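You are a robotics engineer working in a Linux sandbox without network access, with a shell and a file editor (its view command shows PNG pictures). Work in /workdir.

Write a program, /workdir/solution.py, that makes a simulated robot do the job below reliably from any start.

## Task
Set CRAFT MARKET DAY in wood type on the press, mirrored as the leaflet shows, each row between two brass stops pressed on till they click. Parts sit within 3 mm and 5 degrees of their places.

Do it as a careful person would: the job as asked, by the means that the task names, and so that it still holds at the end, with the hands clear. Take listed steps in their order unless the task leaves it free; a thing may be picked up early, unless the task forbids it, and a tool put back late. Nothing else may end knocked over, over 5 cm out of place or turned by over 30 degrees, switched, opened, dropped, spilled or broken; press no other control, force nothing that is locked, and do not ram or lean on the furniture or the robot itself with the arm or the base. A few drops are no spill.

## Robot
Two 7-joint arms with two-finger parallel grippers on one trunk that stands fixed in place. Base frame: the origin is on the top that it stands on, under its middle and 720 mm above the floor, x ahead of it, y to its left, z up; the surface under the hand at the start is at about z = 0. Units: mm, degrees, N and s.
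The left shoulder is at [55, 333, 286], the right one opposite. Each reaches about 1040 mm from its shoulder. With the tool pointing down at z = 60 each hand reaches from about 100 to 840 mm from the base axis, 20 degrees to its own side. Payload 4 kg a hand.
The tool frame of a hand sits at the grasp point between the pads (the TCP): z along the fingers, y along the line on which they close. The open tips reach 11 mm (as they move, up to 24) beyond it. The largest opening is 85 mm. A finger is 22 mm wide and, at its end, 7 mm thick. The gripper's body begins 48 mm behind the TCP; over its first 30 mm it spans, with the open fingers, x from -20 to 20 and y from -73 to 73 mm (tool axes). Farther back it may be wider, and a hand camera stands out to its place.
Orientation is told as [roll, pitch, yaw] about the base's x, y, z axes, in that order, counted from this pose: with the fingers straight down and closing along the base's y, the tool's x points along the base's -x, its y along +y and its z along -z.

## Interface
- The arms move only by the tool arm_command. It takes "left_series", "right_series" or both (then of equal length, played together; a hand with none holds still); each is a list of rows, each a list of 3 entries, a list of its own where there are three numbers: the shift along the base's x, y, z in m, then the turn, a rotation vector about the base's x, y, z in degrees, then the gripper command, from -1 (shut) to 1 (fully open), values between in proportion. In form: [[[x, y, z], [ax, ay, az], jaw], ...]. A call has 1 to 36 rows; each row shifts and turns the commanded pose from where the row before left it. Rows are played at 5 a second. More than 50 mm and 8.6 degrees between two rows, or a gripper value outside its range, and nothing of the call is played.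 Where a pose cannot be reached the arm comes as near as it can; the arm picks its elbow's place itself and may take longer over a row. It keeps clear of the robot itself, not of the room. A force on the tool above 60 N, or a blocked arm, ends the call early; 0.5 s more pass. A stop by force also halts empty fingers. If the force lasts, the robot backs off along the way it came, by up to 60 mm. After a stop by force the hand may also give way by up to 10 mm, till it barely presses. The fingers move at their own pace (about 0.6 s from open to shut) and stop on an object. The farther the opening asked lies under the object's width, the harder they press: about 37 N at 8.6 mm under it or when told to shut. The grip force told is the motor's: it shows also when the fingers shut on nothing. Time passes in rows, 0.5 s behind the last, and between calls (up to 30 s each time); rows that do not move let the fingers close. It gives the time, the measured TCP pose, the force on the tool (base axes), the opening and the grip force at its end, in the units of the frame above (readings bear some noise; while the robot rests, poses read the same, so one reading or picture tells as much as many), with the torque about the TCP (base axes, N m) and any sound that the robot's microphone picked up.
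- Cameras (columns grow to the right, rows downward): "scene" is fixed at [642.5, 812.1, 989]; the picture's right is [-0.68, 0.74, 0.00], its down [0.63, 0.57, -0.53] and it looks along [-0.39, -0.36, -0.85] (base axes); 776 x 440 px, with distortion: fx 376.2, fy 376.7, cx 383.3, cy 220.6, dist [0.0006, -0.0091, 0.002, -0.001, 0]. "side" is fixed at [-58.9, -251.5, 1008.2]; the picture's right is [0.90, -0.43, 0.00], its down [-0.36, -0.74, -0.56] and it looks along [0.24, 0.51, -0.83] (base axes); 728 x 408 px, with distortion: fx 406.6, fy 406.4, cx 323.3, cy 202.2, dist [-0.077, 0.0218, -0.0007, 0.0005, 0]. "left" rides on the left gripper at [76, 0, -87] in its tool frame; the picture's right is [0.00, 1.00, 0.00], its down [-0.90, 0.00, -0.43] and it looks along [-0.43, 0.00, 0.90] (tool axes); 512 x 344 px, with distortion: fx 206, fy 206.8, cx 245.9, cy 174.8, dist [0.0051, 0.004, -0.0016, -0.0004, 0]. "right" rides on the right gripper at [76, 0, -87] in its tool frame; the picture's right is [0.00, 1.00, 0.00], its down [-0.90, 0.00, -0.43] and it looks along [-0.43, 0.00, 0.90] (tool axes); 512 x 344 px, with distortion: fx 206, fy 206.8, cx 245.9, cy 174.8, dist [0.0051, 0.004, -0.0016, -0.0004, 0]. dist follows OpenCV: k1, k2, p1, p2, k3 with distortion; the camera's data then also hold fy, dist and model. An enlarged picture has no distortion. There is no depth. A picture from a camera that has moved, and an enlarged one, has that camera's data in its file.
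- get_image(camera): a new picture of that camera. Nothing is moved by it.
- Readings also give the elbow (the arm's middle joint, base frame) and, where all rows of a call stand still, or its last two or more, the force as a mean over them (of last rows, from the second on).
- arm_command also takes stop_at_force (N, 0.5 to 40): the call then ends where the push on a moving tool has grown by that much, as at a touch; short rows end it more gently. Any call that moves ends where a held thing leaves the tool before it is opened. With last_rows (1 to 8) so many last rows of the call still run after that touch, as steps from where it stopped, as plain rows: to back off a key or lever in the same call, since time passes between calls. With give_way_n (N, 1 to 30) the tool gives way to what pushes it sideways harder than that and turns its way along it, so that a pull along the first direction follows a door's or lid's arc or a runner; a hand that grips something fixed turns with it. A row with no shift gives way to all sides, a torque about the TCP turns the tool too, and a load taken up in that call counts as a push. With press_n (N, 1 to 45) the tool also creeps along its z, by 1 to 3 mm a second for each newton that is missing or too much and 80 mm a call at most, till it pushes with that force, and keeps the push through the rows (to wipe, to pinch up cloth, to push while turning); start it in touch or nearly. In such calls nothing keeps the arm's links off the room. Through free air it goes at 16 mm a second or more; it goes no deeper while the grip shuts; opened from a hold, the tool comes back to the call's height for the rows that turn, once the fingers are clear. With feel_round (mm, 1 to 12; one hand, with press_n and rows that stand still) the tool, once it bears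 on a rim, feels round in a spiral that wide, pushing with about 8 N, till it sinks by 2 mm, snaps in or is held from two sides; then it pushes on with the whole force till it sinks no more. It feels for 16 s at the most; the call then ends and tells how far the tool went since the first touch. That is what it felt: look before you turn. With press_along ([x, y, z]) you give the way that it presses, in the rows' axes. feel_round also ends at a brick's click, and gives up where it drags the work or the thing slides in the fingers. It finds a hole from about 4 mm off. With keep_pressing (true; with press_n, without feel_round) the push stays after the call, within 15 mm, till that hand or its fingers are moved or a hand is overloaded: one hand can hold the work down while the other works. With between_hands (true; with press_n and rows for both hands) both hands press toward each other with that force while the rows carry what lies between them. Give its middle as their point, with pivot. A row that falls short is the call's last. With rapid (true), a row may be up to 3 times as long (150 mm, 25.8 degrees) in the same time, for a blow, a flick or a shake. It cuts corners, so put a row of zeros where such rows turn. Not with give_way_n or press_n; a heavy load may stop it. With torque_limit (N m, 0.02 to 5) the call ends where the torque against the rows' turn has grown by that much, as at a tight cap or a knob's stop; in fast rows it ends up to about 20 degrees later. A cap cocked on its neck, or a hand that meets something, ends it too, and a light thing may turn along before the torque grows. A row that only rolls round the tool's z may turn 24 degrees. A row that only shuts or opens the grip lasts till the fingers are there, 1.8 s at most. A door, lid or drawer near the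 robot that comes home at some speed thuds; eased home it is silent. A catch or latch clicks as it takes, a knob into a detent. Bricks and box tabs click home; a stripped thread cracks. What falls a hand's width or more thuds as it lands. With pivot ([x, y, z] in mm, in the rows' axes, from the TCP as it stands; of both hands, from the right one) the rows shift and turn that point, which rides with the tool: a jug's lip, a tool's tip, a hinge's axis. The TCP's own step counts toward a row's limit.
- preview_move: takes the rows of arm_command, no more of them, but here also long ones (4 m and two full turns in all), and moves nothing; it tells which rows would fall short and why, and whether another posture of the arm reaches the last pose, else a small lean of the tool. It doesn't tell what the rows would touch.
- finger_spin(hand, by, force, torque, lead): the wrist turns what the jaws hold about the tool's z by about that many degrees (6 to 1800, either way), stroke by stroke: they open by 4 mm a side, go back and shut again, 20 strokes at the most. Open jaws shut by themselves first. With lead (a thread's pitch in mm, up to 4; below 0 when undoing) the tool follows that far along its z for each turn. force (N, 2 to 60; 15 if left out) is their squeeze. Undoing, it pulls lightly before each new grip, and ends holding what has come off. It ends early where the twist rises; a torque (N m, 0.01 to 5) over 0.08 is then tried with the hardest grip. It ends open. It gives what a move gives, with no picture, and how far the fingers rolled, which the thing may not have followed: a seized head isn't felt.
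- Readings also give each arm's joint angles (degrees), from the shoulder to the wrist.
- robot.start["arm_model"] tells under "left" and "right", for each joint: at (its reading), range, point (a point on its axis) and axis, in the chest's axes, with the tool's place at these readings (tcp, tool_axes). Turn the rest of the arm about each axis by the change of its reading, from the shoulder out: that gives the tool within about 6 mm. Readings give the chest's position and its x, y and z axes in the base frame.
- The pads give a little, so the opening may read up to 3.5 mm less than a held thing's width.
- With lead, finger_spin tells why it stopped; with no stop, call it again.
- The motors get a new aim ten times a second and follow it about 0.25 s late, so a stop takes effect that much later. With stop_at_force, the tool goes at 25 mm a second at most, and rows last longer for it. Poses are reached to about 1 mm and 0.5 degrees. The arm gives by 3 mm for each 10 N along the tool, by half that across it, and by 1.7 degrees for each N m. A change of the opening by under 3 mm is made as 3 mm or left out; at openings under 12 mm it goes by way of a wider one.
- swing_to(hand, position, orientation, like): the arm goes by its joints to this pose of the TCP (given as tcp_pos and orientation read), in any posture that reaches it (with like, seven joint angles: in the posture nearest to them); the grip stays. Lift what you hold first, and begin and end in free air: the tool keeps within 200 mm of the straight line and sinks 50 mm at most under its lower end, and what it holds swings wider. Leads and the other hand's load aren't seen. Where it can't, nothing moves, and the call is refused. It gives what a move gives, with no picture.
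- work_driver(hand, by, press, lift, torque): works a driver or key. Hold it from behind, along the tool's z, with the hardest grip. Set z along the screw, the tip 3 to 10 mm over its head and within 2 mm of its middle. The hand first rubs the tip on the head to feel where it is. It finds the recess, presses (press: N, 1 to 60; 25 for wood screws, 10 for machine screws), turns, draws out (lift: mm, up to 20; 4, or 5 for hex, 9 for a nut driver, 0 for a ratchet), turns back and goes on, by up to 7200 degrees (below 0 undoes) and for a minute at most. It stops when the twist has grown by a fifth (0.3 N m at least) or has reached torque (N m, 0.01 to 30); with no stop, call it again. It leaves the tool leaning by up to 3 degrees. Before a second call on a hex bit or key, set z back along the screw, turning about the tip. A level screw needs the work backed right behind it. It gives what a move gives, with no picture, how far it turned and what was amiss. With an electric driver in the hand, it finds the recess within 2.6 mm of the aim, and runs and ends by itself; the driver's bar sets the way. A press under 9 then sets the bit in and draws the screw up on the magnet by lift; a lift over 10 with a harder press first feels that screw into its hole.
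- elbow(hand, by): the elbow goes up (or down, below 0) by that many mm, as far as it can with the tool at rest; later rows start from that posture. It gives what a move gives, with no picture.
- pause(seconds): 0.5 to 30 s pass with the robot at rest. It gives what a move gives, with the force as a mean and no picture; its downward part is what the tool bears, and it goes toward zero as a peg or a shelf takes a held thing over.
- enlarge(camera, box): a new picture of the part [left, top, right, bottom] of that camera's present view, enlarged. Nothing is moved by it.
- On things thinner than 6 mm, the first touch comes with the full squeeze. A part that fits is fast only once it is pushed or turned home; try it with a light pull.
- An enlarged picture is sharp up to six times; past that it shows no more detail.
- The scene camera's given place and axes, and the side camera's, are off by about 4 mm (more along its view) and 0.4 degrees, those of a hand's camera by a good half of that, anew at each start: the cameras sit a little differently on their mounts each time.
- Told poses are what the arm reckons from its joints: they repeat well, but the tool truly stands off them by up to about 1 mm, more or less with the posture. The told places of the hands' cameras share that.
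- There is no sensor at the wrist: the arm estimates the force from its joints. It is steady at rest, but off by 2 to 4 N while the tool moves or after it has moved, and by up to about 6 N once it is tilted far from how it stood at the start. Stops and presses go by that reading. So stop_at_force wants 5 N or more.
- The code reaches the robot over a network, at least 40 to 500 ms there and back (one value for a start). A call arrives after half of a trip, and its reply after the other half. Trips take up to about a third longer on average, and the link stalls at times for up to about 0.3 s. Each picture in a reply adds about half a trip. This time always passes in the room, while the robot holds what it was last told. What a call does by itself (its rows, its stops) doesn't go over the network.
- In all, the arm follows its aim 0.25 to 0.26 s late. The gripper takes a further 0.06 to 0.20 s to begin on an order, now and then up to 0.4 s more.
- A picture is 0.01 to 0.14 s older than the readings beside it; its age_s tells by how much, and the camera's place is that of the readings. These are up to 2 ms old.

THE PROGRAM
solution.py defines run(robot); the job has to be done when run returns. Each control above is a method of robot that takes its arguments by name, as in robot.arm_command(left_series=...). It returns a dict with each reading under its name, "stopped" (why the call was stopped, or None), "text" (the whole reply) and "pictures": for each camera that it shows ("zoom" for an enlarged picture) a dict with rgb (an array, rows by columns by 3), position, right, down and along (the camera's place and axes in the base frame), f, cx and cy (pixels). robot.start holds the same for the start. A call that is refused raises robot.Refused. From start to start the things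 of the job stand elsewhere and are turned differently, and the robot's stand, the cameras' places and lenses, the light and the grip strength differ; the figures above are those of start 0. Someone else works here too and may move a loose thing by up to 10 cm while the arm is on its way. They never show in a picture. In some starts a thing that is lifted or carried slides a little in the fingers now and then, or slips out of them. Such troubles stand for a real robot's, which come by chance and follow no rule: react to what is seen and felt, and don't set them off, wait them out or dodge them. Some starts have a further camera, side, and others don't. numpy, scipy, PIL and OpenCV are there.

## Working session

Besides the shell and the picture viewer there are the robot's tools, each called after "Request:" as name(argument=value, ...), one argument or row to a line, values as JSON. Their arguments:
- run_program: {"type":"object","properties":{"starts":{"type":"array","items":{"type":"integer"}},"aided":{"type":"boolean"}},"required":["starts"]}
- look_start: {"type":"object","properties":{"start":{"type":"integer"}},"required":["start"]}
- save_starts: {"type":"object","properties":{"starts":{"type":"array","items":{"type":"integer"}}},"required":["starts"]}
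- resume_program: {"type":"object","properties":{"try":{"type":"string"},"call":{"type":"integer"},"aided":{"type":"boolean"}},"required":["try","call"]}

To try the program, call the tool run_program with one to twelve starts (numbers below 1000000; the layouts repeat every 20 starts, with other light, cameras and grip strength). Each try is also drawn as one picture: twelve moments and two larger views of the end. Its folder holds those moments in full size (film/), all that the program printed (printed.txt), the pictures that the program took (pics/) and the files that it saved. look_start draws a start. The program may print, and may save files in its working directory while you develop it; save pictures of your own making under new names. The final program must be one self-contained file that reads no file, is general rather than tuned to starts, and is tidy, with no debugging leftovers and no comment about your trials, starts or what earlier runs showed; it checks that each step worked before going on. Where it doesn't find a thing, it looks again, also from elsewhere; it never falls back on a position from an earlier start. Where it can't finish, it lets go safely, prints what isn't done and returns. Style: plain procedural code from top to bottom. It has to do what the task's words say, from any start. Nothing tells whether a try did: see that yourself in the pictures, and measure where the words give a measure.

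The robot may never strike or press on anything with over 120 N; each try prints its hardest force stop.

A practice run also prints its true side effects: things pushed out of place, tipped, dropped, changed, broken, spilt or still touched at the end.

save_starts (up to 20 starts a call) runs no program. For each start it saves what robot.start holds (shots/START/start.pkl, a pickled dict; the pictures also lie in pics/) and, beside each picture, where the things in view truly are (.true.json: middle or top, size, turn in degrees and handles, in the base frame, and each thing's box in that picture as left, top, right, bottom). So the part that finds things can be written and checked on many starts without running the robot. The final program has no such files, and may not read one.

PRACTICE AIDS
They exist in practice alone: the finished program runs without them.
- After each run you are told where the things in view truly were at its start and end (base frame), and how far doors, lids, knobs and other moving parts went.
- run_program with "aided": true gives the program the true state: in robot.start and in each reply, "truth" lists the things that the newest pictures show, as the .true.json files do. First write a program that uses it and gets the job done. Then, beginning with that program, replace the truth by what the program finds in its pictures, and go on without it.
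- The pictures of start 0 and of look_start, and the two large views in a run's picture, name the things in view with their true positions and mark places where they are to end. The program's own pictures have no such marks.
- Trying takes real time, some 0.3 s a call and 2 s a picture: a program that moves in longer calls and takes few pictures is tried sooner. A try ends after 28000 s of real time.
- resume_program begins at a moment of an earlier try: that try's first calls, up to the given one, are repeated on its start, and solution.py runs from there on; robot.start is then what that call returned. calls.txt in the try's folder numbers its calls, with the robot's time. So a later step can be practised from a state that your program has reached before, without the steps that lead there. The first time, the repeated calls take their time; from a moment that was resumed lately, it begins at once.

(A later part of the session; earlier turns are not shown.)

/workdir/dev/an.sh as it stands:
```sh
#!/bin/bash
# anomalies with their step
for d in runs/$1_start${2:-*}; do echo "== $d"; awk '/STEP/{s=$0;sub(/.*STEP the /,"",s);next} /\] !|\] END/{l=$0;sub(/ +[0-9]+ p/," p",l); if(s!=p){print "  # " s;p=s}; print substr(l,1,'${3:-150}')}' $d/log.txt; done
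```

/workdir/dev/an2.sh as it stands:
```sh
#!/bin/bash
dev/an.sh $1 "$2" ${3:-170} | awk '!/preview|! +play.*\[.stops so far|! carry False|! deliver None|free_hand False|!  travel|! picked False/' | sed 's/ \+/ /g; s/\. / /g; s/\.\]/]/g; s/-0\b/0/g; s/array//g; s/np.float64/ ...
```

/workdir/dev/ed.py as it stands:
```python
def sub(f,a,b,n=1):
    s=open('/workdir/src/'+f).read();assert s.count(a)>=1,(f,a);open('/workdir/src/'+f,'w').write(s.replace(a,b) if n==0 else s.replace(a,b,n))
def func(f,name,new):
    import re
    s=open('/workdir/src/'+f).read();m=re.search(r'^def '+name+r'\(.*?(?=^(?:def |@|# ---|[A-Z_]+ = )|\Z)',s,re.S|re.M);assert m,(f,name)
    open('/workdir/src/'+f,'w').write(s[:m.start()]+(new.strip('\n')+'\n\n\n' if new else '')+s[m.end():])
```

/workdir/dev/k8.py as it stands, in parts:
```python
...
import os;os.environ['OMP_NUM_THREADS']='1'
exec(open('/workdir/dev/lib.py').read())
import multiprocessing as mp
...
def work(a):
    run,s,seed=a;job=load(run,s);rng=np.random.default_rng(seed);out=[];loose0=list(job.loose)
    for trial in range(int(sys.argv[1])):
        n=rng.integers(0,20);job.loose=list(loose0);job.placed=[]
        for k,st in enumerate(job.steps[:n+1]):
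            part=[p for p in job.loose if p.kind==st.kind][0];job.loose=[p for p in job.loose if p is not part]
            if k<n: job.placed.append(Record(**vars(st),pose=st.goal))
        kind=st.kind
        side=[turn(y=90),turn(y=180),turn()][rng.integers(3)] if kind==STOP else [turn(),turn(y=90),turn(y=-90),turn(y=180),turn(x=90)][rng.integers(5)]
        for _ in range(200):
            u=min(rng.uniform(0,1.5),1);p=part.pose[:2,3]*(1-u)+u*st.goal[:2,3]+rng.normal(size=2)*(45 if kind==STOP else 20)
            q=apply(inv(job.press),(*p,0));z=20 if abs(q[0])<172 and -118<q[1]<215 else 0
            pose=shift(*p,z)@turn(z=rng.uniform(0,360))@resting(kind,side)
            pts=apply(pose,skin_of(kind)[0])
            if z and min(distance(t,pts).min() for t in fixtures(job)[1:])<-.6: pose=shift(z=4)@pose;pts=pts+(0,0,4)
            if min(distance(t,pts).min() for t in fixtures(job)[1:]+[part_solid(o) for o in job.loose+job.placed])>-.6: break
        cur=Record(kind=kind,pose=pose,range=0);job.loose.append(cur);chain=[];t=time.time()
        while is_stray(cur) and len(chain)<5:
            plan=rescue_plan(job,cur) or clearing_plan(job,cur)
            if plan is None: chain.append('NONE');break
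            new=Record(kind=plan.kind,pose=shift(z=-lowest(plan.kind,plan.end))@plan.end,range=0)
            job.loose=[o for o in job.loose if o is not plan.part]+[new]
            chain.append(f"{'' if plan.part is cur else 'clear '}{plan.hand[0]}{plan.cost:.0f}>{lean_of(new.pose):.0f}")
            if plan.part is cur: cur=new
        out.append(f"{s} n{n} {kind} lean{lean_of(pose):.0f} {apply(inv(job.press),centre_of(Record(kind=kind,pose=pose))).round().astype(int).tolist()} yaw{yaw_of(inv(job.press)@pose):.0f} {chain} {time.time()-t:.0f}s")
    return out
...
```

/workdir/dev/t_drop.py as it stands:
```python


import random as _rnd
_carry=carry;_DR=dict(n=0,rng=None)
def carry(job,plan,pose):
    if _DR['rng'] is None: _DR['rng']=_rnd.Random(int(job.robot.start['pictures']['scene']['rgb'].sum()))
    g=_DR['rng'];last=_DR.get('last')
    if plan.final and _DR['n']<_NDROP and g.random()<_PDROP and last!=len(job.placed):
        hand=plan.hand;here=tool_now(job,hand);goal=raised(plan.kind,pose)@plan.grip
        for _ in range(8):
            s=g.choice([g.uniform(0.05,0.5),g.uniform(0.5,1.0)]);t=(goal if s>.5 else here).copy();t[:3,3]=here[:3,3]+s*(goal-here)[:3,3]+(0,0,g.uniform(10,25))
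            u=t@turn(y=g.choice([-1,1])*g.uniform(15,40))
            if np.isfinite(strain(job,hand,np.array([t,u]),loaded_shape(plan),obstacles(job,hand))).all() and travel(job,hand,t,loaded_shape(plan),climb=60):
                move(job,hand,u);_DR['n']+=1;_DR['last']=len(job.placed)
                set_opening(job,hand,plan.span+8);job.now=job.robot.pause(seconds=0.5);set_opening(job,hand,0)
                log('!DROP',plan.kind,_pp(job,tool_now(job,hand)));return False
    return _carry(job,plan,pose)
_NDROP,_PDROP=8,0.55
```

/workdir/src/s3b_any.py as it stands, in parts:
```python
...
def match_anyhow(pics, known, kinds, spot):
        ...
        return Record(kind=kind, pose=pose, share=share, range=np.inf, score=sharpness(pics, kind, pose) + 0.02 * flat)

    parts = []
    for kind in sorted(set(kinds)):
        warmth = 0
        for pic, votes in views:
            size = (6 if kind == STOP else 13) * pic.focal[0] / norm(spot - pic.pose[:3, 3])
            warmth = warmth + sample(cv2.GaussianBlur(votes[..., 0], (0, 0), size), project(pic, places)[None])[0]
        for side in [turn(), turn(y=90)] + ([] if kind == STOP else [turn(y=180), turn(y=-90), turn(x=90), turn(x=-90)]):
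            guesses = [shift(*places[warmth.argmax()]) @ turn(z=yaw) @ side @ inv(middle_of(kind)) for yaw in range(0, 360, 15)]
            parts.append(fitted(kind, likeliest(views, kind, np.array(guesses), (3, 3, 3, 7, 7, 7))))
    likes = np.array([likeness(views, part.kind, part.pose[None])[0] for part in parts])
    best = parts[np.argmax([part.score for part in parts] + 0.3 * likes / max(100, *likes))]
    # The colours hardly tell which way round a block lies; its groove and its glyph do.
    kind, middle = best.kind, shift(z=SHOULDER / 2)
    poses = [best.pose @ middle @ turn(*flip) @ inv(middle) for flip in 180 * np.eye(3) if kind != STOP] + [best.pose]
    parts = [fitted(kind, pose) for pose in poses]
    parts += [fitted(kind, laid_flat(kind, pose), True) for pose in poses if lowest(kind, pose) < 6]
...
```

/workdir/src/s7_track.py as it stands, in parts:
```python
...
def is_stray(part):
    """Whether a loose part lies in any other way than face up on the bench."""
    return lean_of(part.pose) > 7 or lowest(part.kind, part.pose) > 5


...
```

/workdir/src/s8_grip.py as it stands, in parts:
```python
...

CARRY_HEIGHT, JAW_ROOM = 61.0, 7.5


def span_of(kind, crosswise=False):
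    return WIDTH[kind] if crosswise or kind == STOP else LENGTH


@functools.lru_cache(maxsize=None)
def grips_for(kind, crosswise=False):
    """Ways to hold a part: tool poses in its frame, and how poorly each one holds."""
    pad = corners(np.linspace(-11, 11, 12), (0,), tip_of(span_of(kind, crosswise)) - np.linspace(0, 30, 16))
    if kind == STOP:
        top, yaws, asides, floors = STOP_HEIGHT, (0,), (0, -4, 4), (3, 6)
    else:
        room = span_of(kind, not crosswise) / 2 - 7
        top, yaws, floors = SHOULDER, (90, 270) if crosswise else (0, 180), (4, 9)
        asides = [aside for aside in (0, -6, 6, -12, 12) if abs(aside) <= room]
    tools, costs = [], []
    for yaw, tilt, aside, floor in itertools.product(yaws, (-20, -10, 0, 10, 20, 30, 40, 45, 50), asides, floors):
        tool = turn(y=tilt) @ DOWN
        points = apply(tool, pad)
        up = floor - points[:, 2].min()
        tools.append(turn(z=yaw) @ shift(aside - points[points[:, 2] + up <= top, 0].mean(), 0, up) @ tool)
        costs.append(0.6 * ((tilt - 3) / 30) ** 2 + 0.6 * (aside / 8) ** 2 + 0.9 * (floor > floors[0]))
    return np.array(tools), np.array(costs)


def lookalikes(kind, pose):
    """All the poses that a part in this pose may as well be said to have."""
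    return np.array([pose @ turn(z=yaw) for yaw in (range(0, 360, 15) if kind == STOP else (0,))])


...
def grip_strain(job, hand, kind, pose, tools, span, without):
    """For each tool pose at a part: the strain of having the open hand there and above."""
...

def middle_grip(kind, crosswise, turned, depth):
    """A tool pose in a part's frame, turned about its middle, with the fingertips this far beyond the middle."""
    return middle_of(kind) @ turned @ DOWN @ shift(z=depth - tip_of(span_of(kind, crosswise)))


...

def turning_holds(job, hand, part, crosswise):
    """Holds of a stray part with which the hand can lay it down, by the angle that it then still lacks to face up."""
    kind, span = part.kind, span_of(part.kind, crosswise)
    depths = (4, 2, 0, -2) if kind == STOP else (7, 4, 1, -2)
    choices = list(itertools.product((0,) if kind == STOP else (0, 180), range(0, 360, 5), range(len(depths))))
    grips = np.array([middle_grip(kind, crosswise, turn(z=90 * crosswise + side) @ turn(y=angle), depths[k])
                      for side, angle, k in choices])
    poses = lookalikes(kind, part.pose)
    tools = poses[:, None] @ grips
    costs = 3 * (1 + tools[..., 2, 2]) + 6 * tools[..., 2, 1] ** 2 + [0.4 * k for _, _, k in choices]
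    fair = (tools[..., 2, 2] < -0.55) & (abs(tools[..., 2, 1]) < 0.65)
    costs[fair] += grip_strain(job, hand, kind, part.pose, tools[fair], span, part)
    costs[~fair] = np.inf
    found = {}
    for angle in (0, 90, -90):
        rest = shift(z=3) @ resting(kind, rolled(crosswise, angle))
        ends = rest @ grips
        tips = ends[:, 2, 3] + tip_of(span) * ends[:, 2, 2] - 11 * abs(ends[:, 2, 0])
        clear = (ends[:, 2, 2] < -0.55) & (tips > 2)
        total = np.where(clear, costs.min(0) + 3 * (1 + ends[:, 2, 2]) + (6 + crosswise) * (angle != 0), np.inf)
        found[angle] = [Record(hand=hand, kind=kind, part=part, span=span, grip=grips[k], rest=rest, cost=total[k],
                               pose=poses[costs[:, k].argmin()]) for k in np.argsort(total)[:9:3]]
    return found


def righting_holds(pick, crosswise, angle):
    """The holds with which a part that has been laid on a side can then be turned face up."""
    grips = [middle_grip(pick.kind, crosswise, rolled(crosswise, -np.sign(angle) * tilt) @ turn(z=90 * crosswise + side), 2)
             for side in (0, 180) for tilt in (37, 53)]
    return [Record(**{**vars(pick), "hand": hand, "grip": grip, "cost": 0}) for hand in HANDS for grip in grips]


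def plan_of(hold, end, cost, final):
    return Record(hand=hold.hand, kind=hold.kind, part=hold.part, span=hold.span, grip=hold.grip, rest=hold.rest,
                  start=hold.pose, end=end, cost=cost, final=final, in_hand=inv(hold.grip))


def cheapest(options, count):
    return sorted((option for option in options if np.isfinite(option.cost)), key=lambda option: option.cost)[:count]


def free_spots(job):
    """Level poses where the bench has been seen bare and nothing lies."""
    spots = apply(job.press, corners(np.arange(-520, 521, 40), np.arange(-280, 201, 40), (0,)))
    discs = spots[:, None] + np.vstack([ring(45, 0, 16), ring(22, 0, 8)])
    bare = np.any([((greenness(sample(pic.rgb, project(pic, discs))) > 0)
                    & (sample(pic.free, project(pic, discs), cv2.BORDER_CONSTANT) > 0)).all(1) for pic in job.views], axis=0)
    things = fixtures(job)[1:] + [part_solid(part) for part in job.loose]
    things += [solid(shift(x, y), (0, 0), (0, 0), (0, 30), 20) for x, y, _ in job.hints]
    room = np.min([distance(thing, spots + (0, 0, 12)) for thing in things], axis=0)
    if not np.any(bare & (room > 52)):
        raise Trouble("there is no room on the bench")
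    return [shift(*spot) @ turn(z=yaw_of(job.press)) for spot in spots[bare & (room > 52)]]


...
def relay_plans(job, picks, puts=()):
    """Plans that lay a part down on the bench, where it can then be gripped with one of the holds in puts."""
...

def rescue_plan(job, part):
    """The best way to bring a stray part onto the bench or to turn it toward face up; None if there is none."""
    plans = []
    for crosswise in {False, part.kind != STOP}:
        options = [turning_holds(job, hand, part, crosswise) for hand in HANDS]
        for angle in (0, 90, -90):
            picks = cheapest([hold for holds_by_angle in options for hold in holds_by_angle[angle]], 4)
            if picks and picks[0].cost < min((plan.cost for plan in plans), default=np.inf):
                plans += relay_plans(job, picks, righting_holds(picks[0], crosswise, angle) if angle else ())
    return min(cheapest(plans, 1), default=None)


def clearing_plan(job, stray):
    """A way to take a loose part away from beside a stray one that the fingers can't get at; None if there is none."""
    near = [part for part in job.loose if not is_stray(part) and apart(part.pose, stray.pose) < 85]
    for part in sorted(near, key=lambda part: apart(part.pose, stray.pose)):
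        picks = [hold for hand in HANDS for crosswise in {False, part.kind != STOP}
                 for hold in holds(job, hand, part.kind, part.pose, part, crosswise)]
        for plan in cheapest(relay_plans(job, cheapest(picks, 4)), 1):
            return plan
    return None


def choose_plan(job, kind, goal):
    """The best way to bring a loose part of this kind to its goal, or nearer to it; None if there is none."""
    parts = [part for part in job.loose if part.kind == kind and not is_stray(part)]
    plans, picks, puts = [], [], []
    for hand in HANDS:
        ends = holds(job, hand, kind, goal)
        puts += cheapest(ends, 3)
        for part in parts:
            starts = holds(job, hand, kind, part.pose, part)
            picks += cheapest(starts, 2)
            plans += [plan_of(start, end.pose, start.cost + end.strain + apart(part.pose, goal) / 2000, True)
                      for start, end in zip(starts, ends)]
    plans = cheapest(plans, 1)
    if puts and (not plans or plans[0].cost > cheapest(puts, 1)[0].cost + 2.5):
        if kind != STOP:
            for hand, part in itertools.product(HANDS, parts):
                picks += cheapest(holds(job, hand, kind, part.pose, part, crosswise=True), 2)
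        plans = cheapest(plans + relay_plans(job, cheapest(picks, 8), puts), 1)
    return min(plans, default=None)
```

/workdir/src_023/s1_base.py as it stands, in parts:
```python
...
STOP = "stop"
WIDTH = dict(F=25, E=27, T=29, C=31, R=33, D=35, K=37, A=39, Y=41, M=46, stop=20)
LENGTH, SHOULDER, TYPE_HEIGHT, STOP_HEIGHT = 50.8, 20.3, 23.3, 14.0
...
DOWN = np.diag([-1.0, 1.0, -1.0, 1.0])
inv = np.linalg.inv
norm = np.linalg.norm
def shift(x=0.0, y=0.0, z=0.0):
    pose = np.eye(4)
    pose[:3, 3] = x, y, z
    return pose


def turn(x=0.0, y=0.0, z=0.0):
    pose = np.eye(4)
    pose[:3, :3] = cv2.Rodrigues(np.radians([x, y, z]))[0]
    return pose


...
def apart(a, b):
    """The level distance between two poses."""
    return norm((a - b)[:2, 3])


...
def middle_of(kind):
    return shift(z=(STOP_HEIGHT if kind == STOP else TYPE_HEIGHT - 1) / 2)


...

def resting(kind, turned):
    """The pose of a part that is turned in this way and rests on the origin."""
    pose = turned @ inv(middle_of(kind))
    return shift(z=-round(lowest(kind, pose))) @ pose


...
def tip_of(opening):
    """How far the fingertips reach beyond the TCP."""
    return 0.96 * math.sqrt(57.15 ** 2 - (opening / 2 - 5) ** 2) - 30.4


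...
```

```bash
cd /workdir && cat > /tmp/e6.py <<'E'
import sys;sys.path.insert(0,'/workdir/dev')
from ed import *
func('s8_grip.py','span_of','''
def span_of(kind, jaws=LENGTHWISE):
    return WIDTH[kind] if kind == STOP else (LENGTH, WIDTH[kind], TYPE_HEIGHT)[jaws]
''')
sub('s8_grip.py','CARRY_HEIGHT, JAW_ROOM = 61.0, 7.5\n','''CARRY_HEIGHT, JAW_ROOM = 61.0, 7.5
# The fingers close along one of a part's axes.
LENGTHWISE, CROSSWISE, FLATWISE = range(3)
JAW_LINES = (turn(), turn(z=90), turn(x=90))
''')
sub('s1_base.py','''def resting(kind, turned):''','''# The turns that bring a part from face up onto each of its sides.
SIDES = ((0, 0, 0), (0, 90, 0), (0, -90, 0), (90, 0, 0), (-90, 0, 0), (0, 180, 0))


def resting(kind, turned):''')
sub('s3b_any.py','''        for side in [turn(), turn(y=90)] + ([] if kind == STOP else [turn(y=180), turn(y=-90), turn(x=90), turn(x=-90)]):
            guesses = [shift(*places[warmth.argmax()]) @ turn(z=yaw) @ side @ inv(middle_of(kind)) for yaw in range(0, 360, 15)]''',
'''        for side in SIDES[:2] if kind == STOP else SIDES:
            guesses = [shift(*places[warmth.argmax()]) @ turn(z=yaw) @ turn(*side) @ inv(middle_of(kind))
                       for yaw in range(0, 360, 15)]''')
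s=open('/workdir/src/s8_grip.py').read()
a=s.index('@functools.lru_cache');b=s.index('def lookalikes')
blk=s[a:b].replace('def grips_for(kind, crosswise=False)','def grips_for(kind, jaws)').replace('span_of(kind, not crosswise)','span_of(kind, CROSSWISE - jaws)').replace('span_of(kind, crosswise)','span_of(kind, jaws)').replace('(90, 270) if crosswise else (0, 180)','(0, 180)').replace('tools.append(turn(z=yaw) @','tools.append(JAW_LINES[jaws] @ turn(z=yaw) @')
open('/workdir/src/s8_grip.py','w').write(s[:a]+blk+s[b:])
func('s8_grip.py','holds','''
def holds(job, hand, kind, pose, part=None, jaws=LENGTHWISE):
    """For each grip: the best of the poses that a part lying here may be said to have, and the cost."""
    (grips, poorness), span, poses = grips_for(kind, jaws), span_of(kind, jaws), lookalikes(kind, pose)
    costs = grip_strain(job, hand, kind, pose, (poses[:, None] @ grips).reshape(-1, 4, 4), span, part).reshape(len(poses), -1)
    return [Record(hand=hand, kind=kind, part=part, span=span, grip=grip, pose=poses[costs[:, k].argmin()], rest=np.eye(4),
                   strain=costs[:, k].min(), cost=costs[:, k].min() + poorness[k] + jaws / 2)
            for k, grip in enumerate(grips)]


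def any_holds(job, part):
    """The best holds of a part that lies face up, for either hand and either line of the fingers."""
    return [hold for hand in HANDS for jaws in range(1 if part.kind == STOP else 2)
            for hold in cheapest(holds(job, hand, part.kind, part.pose, part, jaws), 2)]
''')
func('s8_grip.py','middle_grip','''
def middle_grip(kind, jaws, turned, depth):
    """A tool pose in a part's frame, turned about its middle, with the fingertips this far beyond the middle."""
    return middle_of(kind) @ turned @ DOWN @ shift(z=depth - tip_of(span_of(kind, jaws)))
''')
func('s8_grip.py','rolled','')
func('s8_grip.py','turning_holds','''
def turning_holds(job, hand, part, jaws):
    """Holds of a stray part, each with a side on which the hand can lay it down."""
    kind, span = part.kind, span_of(part.kind, jaws)
    depths = (4, 2, 0, -2) if kind == STOP else (7, 4, 1, -2, -6)
    choices = list(itertools.product((0,) if kind == STOP else (0, 180), range(0, 360, 5), range(len(depths))))
    grips = np.array([middle_grip(kind, jaws, JAW_LINES[jaws] @ turn(z=yaw) @ turn(y=angle), depths[k])
                      for yaw, angle, k in choices])
    poses = lookalikes(kind, part.pose)
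    tools = poses[:, None] @ grips
    costs = 3 * (1 + tools[..., 2, 2]) + 6 * tools[..., 2, 1] ** 2 + [0.4 * k for _, _, k in choices]
    fair = (tools[..., 2, 2] < -0.55) & (abs(tools[..., 2, 1]) < 0.65)
    costs[fair] += grip_strain(job, hand, kind, part.pose, tools[fair], span, part)
    costs[~fair] = np.inf
    found = []
    for side in SIDES:
        rest = shift(z=3) @ resting(kind, turn(*side))
        ends = rest @ grips
        tips = ends[:, 2, 3] + tip_of(span) * ends[:, 2, 2] - 11 * abs(ends[:, 2, 0])
        clear = (ends[:, 2, 2] < -0.55) & (tips > 2)
        total = np.where(clear, costs.min(0) + 3 * (1 + ends[:, 2, 2]) + (abs(side[0]) * 7 + abs(side[1]) * 6) / 90, np.inf)
        found += [Record(hand=hand, kind=kind, part=part, span=span, grip=grips[k], side=side, rest=rest, cost=total[k],
                         pose=poses[costs[:, k].argmin()]) for k in np.argsort(total)[:9:3]]
    return found
''')
func('s8_grip.py','righting_holds','''
def righting_holds(pick):
    """The holds with which the part, once it has been laid on a side, can be turned on toward face up."""
    kind, jaws, angle = pick.kind, CROSSWISE if pick.side[0] else LENGTHWISE, norm(pick.side)
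    grips = [middle_grip(kind, jaws, turn(*np.multiply(pick.side, tilt / angle - 1)) @ JAW_LINES[jaws] @ turn(z=yaw), 2)
             for yaw in (0, 180) for tilt in (37, 53) if angle]
    return [Record(hand=hand, kind=kind, part=pick.part, span=span_of(kind, jaws), grip=grip, rest=pick.rest, cost=0)
            for hand in HANDS for grip in grips]
''')
func('s8_grip.py','rescue_plan','''
def rescue_plan(job, part):
    """The best way to bring a stray part onto the bench or to turn it toward face up; None if there is none."""
    options = [hold for hand in HANDS for jaws in range(1 if part.kind == STOP else 3)
               for hold in turning_holds(job, hand, part, jaws)]
    plans = []
    for side in SIDES:
        picks = cheapest([hold for hold in options if hold.side == side], 4)
        if picks and all(picks[0].cost < plan.cost for plan in plans):
            plans += relay_plans(job, picks, righting_holds(picks[0]))
    return best_of(plans)
''')
func('s8_grip.py','clearing_plan','''
def clearing_plan(job, stray):
    """A way to take a loose part away from beside a stray one that the fingers can't get at; None if there is none."""
    near = [part for part in job.loose if not is_stray(part) and apart(part.pose, stray.pose) < 85]
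    near.sort(key=lambda part: apart(part.pose, stray.pose))
    return next(filter(None, (best_of(relay_plans(job, any_holds(job, part))) for part in near)), None)
''')
sub('s8_grip.py','def free_spots(job):','''def best_of(options):
    return min(cheapest(options, 1), default=None)


def free_spots(job):''')
func('s8_grip.py','choose_plan','''
def choose_plan(job, kind, goal):
    """The best way to bring a loose part of this kind to its goal, or nearer to it; None if there is none."""
    parts = [part for part in job.loose if part.kind == kind and not is_stray(part)]
    plans, puts = [], []
    for hand in HANDS:
        ends = holds(job, hand, kind, goal)
        puts += cheapest(ends, 3)
        for part in parts:
            plans += [plan_of(start, end.pose, start.cost + end.strain + apart(part.pose, goal) / 2000, True)
                      for start, end in zip(holds(job, hand, kind, part.pose, part), ends)]
    if puts and all(plan.cost > best_of(puts).cost + 2.5 for plan in plans):
        plans += relay_plans(job, cheapest([hold for part in parts for hold in any_holds(job, part)], 8), puts)
    return best_of(plans)
''')
E
python3 /tmp/e6.py; time python3 dev/k8.py 30 > /tmp/k8.txt; grep -c . /tmp/k8.txt; grep "NONE\|clear\|'.*'.*'.*'.*'.*'" /tmp/k8.txt
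```

```text
180
0 n17 stop lean90 [-85, 151, 30] yaw116 ['NONE'] 0s
0 n17 stop lean90 [-91, 110, 30] yaw-134 ['NONE'] 0s
0 n18 stop lean90 [-206, 30, 10] yaw3 ['l8>90', 'l8>90', 'l6>0'] 5s
6 n18 stop lean180 [-73, -59, 27] yaw-155 ['NONE'] 1s
58 n7 T lean90 [-73, 43, 34] yaw-119 ['r9>90', 'r8>90', 'l5>0'] 4s
58 n6 F lean90 [444, -15, 12] yaw66 ['NONE'] 0s
58 n6 F lean180 [122, 32, 32] yaw87 ['r16>180', 'l11>90', 'l5>0'] 5s
56 n4 R lean180 [205, -46, 12] yaw-63 ['r14>180', 'l11>90', 'r8>90', 'l4>0'] 6s
53 n17 stop lean90 [-19, 118, 30] yaw167 ['NONE'] 0s
real	2m40.541s
user	4m44.629s
sys	0m0.899s
```

```bash
cd /workdir && python3 - <<'E'
import sys;sys.path.insert(0,'/workdir/dev')
from ed import *
sub('s8_grip.py','(abs(side[0]) * 7 + abs(side[1]) * 6) / 90','abs(side[0]) / 9 + abs(side[1]) / 10')
E
grep -n "crosswise\|odd_spots\|flattest\|job.hints" src/*.py | cut -c1-150; ./build.sh dev/hooks.py dev/t_drop.py
```

```text
src/s3b_any.py:70:def odd_spots(pic, known, off_bench):
src/s7_track.py:79:    unseen = [spot for spot in job.hints if not in_sight(job, pic, spot)]
src/s7_track.py:80:    job.hints = [spot for spot in odd_spots(pic, known_blocks(job), off_the_bench(job)) + unseen
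src/s7_track.py:121:            spot = min((hint for hint in job.hints if norm(hint - spot) < 45), key=lambda hint: norm(hint - spot), default=None)
src/s7_track.py:128:        job.hints = [hint for hint in job.hints if distance(part_solid(part), hint) > 20]
src/s7_track.py:139:        costs = [norm(hint - near) + 300 * sum(norm(hint - place) < 40 for place in visited) for hint in job.hints]
src/s7_track.py:143:            visited.append(job.hints[np.argmin(costs)])
src/s8_grip.py:131:    things += [solid(shift(x, y), (0, 0), (0, 0), (0, 30), 20) for x, y, _ in job.hints]
src/s9_hand.py:109:        job.hints.append(pose[:3, 3])
2192 solution.py
```

Request:
run_program(
  starts=[62,65,73,78],
)

```text
start 62: the program ran to its end; ended at 2340 s after 1478 calls; force stops 0; side effects: none; picture: runs/024_start62/film.png
truly, at the start (base frame, mm): wooden letter c middle [91.0, 731.0, 12.0], turned 137.0 degrees; wooden letter r middle [373.0, -133.0, 12.0], turned -91.0 degrees; wooden letter a middle [360.0, 608.0, 12.0], turned -83.0 degrees; wooden letter f middle [235.0, -93.0, 12.0], turned -119.0 degrees; wooden letter t middle [92.0, 614.0, 12.0], turned -70.0 degrees; wooden letter m middle [119.0, 52.0, 12.0], turned -90.0 degrees; wooden letter a middle [319.0, 799.0, 12.0], turned -103.0 degrees; wooden letter r middle [258.0, 1.0, 12.0], turned -25.0 degrees; wooden letter k middle [296.0, 715.0, 12.0], turned -125.0 degrees; wooden letter e middle [369.0, -9.0, 12.0], turned -58.0 degrees; wooden letter t middle [268.0, 635.0, 12.0], turned -90.0 degrees; wooden letter d middle [408.0, 117.0, 12.0], turned -70.0 degrees; wooden letter a middle [194.0, 76.0, 12.0], turned -107.0 degrees; wooden letter y middle [193.0, 624.0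, 12.0], turned -57.0 degrees; brass stop middle [136.0, 146.0, 7.0], turned -147.0 degrees; brass stop middle [260.0, 117.0, 7.0], turned -83.0 degrees
truly, at the end (base frame, mm): wooden letter c middle [362.0, 285.0, 32.0], turned -90.0 degrees; wooden letter r middle [290.0, 344.0, 32.0], turned -90.0 degrees; wooden letter a middle [362.0, 353.0, 32.0], turned -90.0 degrees; wooden letter f middle [362.0, 386.0, 32.0], turned -90.0 degrees; wooden letter t middle [362.0, 414.0, 32.0], turned -90.0 degrees; wooden letter m middle [290.0, 266.0, 32.0], turned -90.0 degrees; wooden letter a middle [218.0, 346.0, 32.0], turned -90.0 degrees; wooden letter r middle [362.0, 317.0, 32.0], turned -90.0 degrees; wooden letter k middle [290.0, 380.0, 32.0], turned -90.0 degrees; wooden letter e middle [290.0, 413.0, 32.0], turned -90.0 degrees; wooden letter t middle [290.0, 441.0, 32.0], turned -90.0 degrees; wooden letter d middle [218.0, 309.0, 32.0], turned -90.0 degrees; wooden letter a middle [290.0, 308.0, 32.0], turned -90.0 degrees; wooden letter y middle [222.0, 388.0, 36.0], turned -94.0 degrees; brass stop middle [362.0, 260.0, 32.0], turned 108.0 degrees; brass stop middle [290.0, 233.0, 32.0], turned 20.0 degrees
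Gave up: the Y of DAY is not seen in its place
Not done: the Y of DAY

start 65: the program ran to its end; ended at 1771 s after 1240 calls; force stops 0; side effects: none; picture: runs/024_start65/film.png
truly, at the start (base frame, mm): wooden letter c middle [174.0, 763.0, 12.0], turned -53.0 degrees; wooden letter r middle [306.0, -113.0, 12.0], turned -40.0 degrees; wooden letter a middle [377.0, 640.0, 12.0], turned -110.0 degrees; wooden letter f middle [223.0, -198.0, 12.0], turned -73.0 degrees; wooden letter t middle [54.0, 654.0, 12.0], turned -95.0 degrees; wooden letter m middle [134.0, -60.0, 12.0], turned -101.0 degrees; wooden letter a middle [266.0, 772.0, 12.0], turned -54.0 degrees; wooden letter r middle [224.0, -109.0, 12.0], turned -111.0 degrees; wooden letter k middle [274.0, 697.0, 12.0], turned -66.0 degrees; wooden letter e middle [413.0, -5.0, 12.0], turned -80.0 degrees; wooden letter t middle [156.0, 582.0, 12.0], turned -72.0 degrees; wooden letter d middle [247.0, 31.0, 12.0], turned -109.0 degrees; wooden letter a middle [126.0, 4.0, 12.0], turned -85.0 degrees; wooden letter y middle [17.0, 531.0, 12.0], turned -86.0 degrees; brass stop middle [144.0, 68.0, 7.0], turned -156.0 degrees; brass stop middle [211.0, 92.0, 7.0], turned -80.0 degrees
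truly, at the end (base frame, mm): wooden letter c middle [312.0, 235.0, 32.0], turned -90.0 degrees; wooden letter r middle [312.0, 267.0, 32.0], turned -90.0 degrees; wooden letter a middle [168.0, 296.0, 32.0], turned -90.0 degrees; wooden letter f middle [312.0, 336.0, 32.0], turned -90.0 degrees; wooden letter t middle [240.0, 392.0, 32.0], turned -90.0 degrees; wooden letter m middle [240.0, 216.0, 32.0], turned -90.0 degrees; wooden letter a middle [312.0, 303.0, 32.0], turned -90.0 degrees; wooden letter r middle [240.0, 295.0, 32.0], turned -90.0 degrees; wooden letter k middle [240.0, 331.0, 32.0], turned -90.0 degrees; wooden letter e middle [240.0, 363.0, 32.0], turned -90.0 degrees; wooden letter t middle [312.0, 363.0, 32.0], turned -90.0 degrees; wooden letter d middle [168.0, 259.0, 32.0], turned -90.0 degrees; wooden letter a middle [240.0, 259.0, 32.0], turned -90.0 degrees; wooden letter y middle [168.0, 336.0, 32.0], turned -90.0 degrees; brass stop middle [312.0, 210.0, 32.0], turned -96.0 degrees; brass stop middle [240.0, 183.0, 32.0], turned -64.0 degrees

start 73: the program ran to its end; ended at 1400 s after 862 calls; force stops 0; side effects: none; picture: runs/024_start73/film.png
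truly, at the start (base frame, mm): wooden letter c middle [164.0, 777.0, 12.0], turned -114.0 degrees; wooden letter r middle [277.0, -145.0, 12.0], turned -65.0 degrees; wooden letter a middle [387.0, 665.0, 12.0], turned -53.0 degrees; wooden letter f middle [156.0, -148.0, 12.0], turned -87.0 degrees; wooden letter t middle [209.0, 626.0, 12.0], turned -39.0 degrees; wooden letter m middle [180.0, -56.0, 12.0], turned -86.0 degrees; wooden letter a middle [362.0, 746.0, 12.0], turned -67.0 degrees; wooden letter r middle [302.0, -82.0, 12.0], turned -101.0 degrees; wooden letter k middle [298.0, 661.0, 12.0], turned -112.0 degrees; wooden letter e middle [437.0, -3.0, 12.0], turned -25.0 degrees; wooden letter t middle [260.0, 551.0, 12.0], turned -92.0 degrees; wooden letter d middle [252.0, 12.0, 12.0], turned -71.0 degrees; wooden letter a middle [112.0, 27.0, 12.0], turned -91.0 degrees; wooden letter y middle [84.0, 571.0, 12.0], turned -52.0 degrees; brass stop middle [123.0, 78.0, 7.0], turned -89.0 degrees; brass stop middle [268.0, 99.0, 7.0], turned -90.0 degrees
truly, at the end (base frame, mm): wooden letter c middle [362.0, 236.0, 32.0], turned -90.0 degrees; wooden letter r middle [290.0, 294.0, 32.0], turned -90.0 degrees; wooden letter a middle [426.0, 409.0, 32.0], turned -78.0 degrees; wooden letter f middle [362.0, 337.0, 32.0], turned -90.0 degrees; wooden letter t middle [290.0, 392.0, 32.0], turned -90.0 degrees; wooden letter m middle [290.0, 215.0, 32.0], turned -90.0 degrees; wooden letter a middle [362.0, 305.0, 32.0], turned -90.0 degrees; wooden letter r middle [362.0, 268.0, 32.0], turned -90.0 degrees; wooden letter k middle [290.0, 331.0, 32.0], turned -90.0 degrees; wooden letter e middle [290.0, 364.0, 32.0], turned -90.0 degrees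; wooden letter t middle [362.0, 364.0, 32.0], turned -90.0 degrees; wooden letter d middle [218.0, 259.0, 32.0], turned -90.0 degrees; wooden letter a middle [290.0, 258.0, 32.0], turned -90.0 degrees; wooden letter y middle [84.0, 571.0, 12.0], turned -52.0 degrees; brass stop middle [362.0, 210.0, 32.0], turned -30.0 degrees; brass stop middle [262.0, 118.0, 7.0], turned 126.0 degrees
Gave up: a part that is needed can't be found or reached
Not done: the A of DAY, the Y of DAY, the left stop of CRAFT, the left stop of MARKET, the left stop of DAY

start 78: the program ran to its end; ended at 3683 s after 2220 calls; force stops 0; side effects: none; picture: runs/024_start78/film.png
truly, at the start (base frame, mm): wooden letter c middle [817.0, 111.0, 12.0], turned 161.0 degrees; wooden letter r middle [-55.0, -101.0, 12.0], turned -163.0 degrees; wooden letter a middle [582.0, 19.0, 12.0], turned 176.0 degrees; wooden letter f middle [-123.0, 12.0, 12.0], turned 163.0 degrees; wooden letter t middle [745.0, 83.0, 12.0], turned -105.0 degrees; wooden letter m middle [-20.0, 187.0, 12.0], turned 165.0 degrees; wooden letter a middle [821.0, -61.0, 12.0], turned 161.0 degrees; wooden letter r middle [-33.0, 112.0, 12.0], turned 164.0 degrees; wooden letter k middle [753.0, 1.0, 12.0], turned 165.0 degrees; wooden letter e middle [40.0, -87.0, 12.0], turned 93.0 degrees; wooden letter t middle [593.0, 113.0, 12.0], turned -163.0 degrees; wooden letter d middle [126.0, -29.0, 12.0], turned 171.0 degrees; wooden letter a middle [62.0, 167.0, 12.0], turned -172.0 degrees; wooden letter y middle [633.0, 215.0, 12.0], turned 166.0 degrees; brass stop middle [138.0, 184.0, 7.0], turned 143.0 degrees; brass stop middle [140.0, -92.0, 7.0], turned -153.0 degrees
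truly, at the end (base frame, mm): wooden letter c middle [285.0, -62.0, 32.0], turned 180.0 degrees; wooden letter r middle [344.0, 10.0, 32.0], turned -179.0 degrees; wooden letter a middle [354.0, -62.0, 32.0], turned 179.0 degrees; wooden letter f middle [387.0, -62.0, 32.0], turned -180.0 degrees; wooden letter t middle [442.0, 10.0, 32.0], turned -180.0 degrees; wooden letter m middle [266.0, 10.0, 32.0], turned -179.0 degrees; wooden letter a middle [346.0, 82.0, 32.0], turned -180.0 degrees; wooden letter r middle [318.0, -62.0, 32.0], turned 179.0 degrees; wooden letter k middle [379.0, 10.0, 32.0], turned -179.0 degrees; wooden letter e middle [411.0, 10.0, 32.0], turned -179.0 degrees; wooden letter t middle [414.0, -62.0, 32.0], turned 180.0 degrees; wooden letter d middle [309.0, 82.0, 32.0], turned -180.0 degrees; wooden letter a middle [308.0, 10.0, 32.0], turned -179.0 degrees; wooden letter y middle [387.0, 82.0, 32.0], turned -180.0 degrees; brass stop middle [281.0, 82.0, 32.0], turned -102.0 degrees; brass stop middle [269.0, -184.0, 30.0], turned -71.0 degrees
Gave up: a part that is needed can't be found or reached
Not done: the left stop of DAY
```

```bash
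cd /workdir; cat > dev/an3.sh <<'E'
#!/bin/bash
dev/an2.sh $1 "$2" ${3:-130} | awk '!/plan relay|examine|! again/' | sed 's/ p\([0-9]*\)\]/ \1]/; s/\[\([0-9]*\)\.[0-9] /[\1 /; s/match_any/any/; s/'"'"'//g'
E
chmod +x dev/an3.sh; dev/an3.sh 024 62; dev/an3.sh 024 73
```

```text
== runs/024_start62
 # right stop of CRAFT
[153 16] !DROP stop [143 34 113 0 15 0]
[202 21] !any [stop] [77 26 22] [18, 19, 20] (stop, ([318.6, 273.8, 25.8]), 4, 0.63)
[202 21] !stray stop [76 28 19 2 -4 -86] lean 4 low 18.6
 # right stop of MARKET
[286 27] !DROP stop [143 16 100 0 28 0]
[336 31] !any [stop] [83 14 22] [28, 29, 30] None
[383 39] !any [stop] [79 16 22] [36, 37, 38] (stop, ([306.1, 270.1, 27.9]), 96, 0.7)
[388 40] !stray stop [85 16 28 -5 -96 6] lean 96 low 17.0
[436 42] !stray stop [161 -206 10 -48 -81 -48] lean 90 low 0.3
 # right stop of DAY
[531 48] !DROP stop [81 -94 112 0 23 0]
[762 65] !any [stop] [356 -377 22] [62, 63, 64] None
[808 70] !any [stop] [356 -307 22] [67, 68, 69] None
[863 76] !any [stop] [-43 -98 22] [73, 74, 75] (stop, ([192 , 390.9, 26.5]), 179, 0.72)
[863 76] !stray stop [-42 -98 34 167 66 2] lean 179 low 19.3
[895 78] !stray stop [250 -5 10 -22 -88 -22] lean 90 low 0.2
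 # C of CRAFT
[1000 84] !DROP C [-339 -174 98 -134 43 0]
[1022 88] !any [C] [-287 -135 22] [85, 86, 87] (C, ([155.7, 636.8, 10.8]), 179, 0.69)
[1022 88] !stray C [-288 -133 22 46 -174 1] lean 179 low -1.6
[1049 89] !stray C [-360 -80 23 -90 156 0] lean 180 low 0.0
[1080 90] !stray C [-366 -170 16 -47 81 47] lean 90 low 0.0
 # R of CRAFT
[1183 97] !DROP R [213 14 99 65 29 0]
[1218 101] !any [R] [213 -79 22] [98, 99, 100] (R, ([212.3, 138.1, 11.8]), 175, 0.71)
[1218 101] !stray R [211 -77 23 104 -141 4] lean 175 low -1.9
[1251 102] !stray R [230 6 25 -52 91 -91] lean 90 low 0.0
 # T of CRAFT
[1402 119] ! slid [0.38 0.05 0 0.03 0.32 0.06] in hand [0.17 0.36 4.26 0.21 0.64 0.02]
 # K of MARKET
[1530 133] ! play left [-370 11 88 -35 -20 0] [0.4, 0.3, -2.7] 8.1 [stopped in row 4 (left hand): the held t
[1637 144] !DROP K [-140 6 104 0 -60 0]
[1659 148] !any [K] [-105 19 22] [145, 146, 147] (K, ([306.9, 462 , 38.9]), 19, 0.62)
[1659 148] !stray K [-113 14 28 -19 0 -3] lean 19 low 19.8
 # E of MARKET
[1765 157] !DROP E [206 49 111 31 -9 0]
[1802 161] !any [E] [271 61 22] [158, 159, 160] (E, ([349.5, 76.7, 10 ]), 179, 0.88)
[1802 161] !stray E [273 59 21 22 -178 0] lean 179 low -2.3
[1839 162] !stray E [314 130 14 47 81 -47] lean 90 low 0.0
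 # D of DAY
[1975 176] !DROP D [201 88 95 19 22 0]
 # A of DAY
 # Y of DAY
[2129 193] ! slid [0.37 0.56 0 0.13 0.65 0.28] in hand [-3.89 0.37 4.85 0.16 5.08 0.07]
 # left stop of DAY
[2334 218] ! take_back the Y of DAY
[2339 218] END
== runs/024_start73
 # right stop of CRAFT
[168 17] !DROP stop [189 -109 104 -15 -29 0]
 # right stop of MARKET
[255 24] !DROP stop [118 0 106 0 -18 0]
 # right stop of DAY
[346 31] !DROP stop [-90 26 111 30 20 0]
[396 38] !any [stop] [-127 13 22] [35, 36, 37] (stop, ([306.3, 430.1, 28.5]), 179, 0.85)
[396 38] !stray stop [-130 15 35 34 176 -1] lean 179 low 21.3
[445 40] !stray stop [162 -204 10 -69 69 69] lean 90 low 0.2
 # C of CRAFT
[553 46] !DROP C [-55 29 111 1 39 1]
[582 50] !any [C] [-65 57 22] [47, 48, 49] (C, ([353.4, 370.3, 39 ]), 19, 0.96)
[582 50] !stray C [-73 63 28 6 18 27] lean 19 low 19.9
 # R of CRAFT
[682 56] !DROP R [206 42 111 0 35 0]
[712 60] !any [R] [201 44 22] [57, 58, 59] (R, ([335.4, 100.2, 11.2]), 180, 0.99)
[712 60] !stray R [200 44 22 -1 -180 -1] lean 180 low -1.1
[753 61] !stray R [314 50 16 47 81 -47] lean 90 low 0.0
 # A of CRAFT
[859 68] !DROP A [-111 80 108 0 -11 0]
[883 72] !any [A] [-105 143 22] [69, 70, 71] (A, ([426.9, 410.7, 30.9]), 179, 0.84)
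[883 72] !stray A [-110 136 42 -20 178 1] lean 179 low 18.3
[883 72] !plan None A
[883 72] ! clearing None
 # F of CRAFT
[922 76] !stray A [-110 136 42 -20 178 1] lean 179 low 18.3
[922 76] !plan None A
[922 76] ! clearing None
 # T of CRAFT
[958 80] !stray A [-110 136 42 -20 178 1] lean 179 low 18.3
[958 80] !plan None A
[958 80] ! clearing None
[979 81] !DROP T [-200 -7 102 -129 -6 0]
[1005 85] !any [T] [-220 -59 22] [82, 83, 84] (T, ([230 , 517.5, 13.4]), 90, 0.8)
[1005 85] !stray T [-206 -61 13 1 -90 1] lean 90 low -1.1
[1040 86] !stray A [-110 136 42 -20 178 1] lean 179 low 18.3
[1040 86] !plan None A
[1040 86] ! clearing None
 # M of MARKET
[1070 90] !stray A [-110 136 42 -20 178 1] lean 179 low 18.3
[1070 90] !plan None A
[1070 90] ! clearing None
[1095 91] !DROP M [299 -89 100 4 -26 0]
[1110 92] !stray A [-110 136 42 -20 178 1] lean 179 low 18.3
[1110 92] !plan None A
[1110 92] ! clearing None
 # A of MARKET
[1150 96] !stray A [-110 136 42 -20 178 1] lean 179 low 18.3
[1150 96] !plan None A
[1150 96] ! clearing None
[1174 97] !stray A [-110 136 42 -20 178 1] lean 179 low 18.3
[1174 97] !plan None A
[1174 97] ! clearing None
 # R of MARKET
[1203 101] !stray A [-110 136 42 -20 178 1] lean 179 low 18.3
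[1203 101] !plan None A
[1203 101] ! clearing None
 # K of MARKET
[1247 105] !stray A [-110 136 42 -20 178 1] lean 179 low 18.3
[1247 105] !plan None A
[1247 105] ! clearing None
 # E of MARKET
[1279 109] !stray A [-110 136 42 -20 178 1] lean 179 low 18.3
[1279 109] !plan None A
[1279 109] ! clearing None
 # T of MARKET
[1317 113] !stray A [-110 136 42 -20 178 1] lean 179 low 18.3
[1317 113] !plan None A
[1317 113] ! clearing None
 # D of DAY
[1355 117] !stray A [-110 136 42 -20 178 1] lean 179 low 18.3
[1355 117] !plan None A
[1355 117] ! clearing None
 # A of DAY
[1391 121] !stray A [-110 136 42 -20 178 1] lean 179 low 18.3
[1391 121] !plan None A
[1391 121] ! clearing None
[1391 121] !plan None A
[1400 121] END
```

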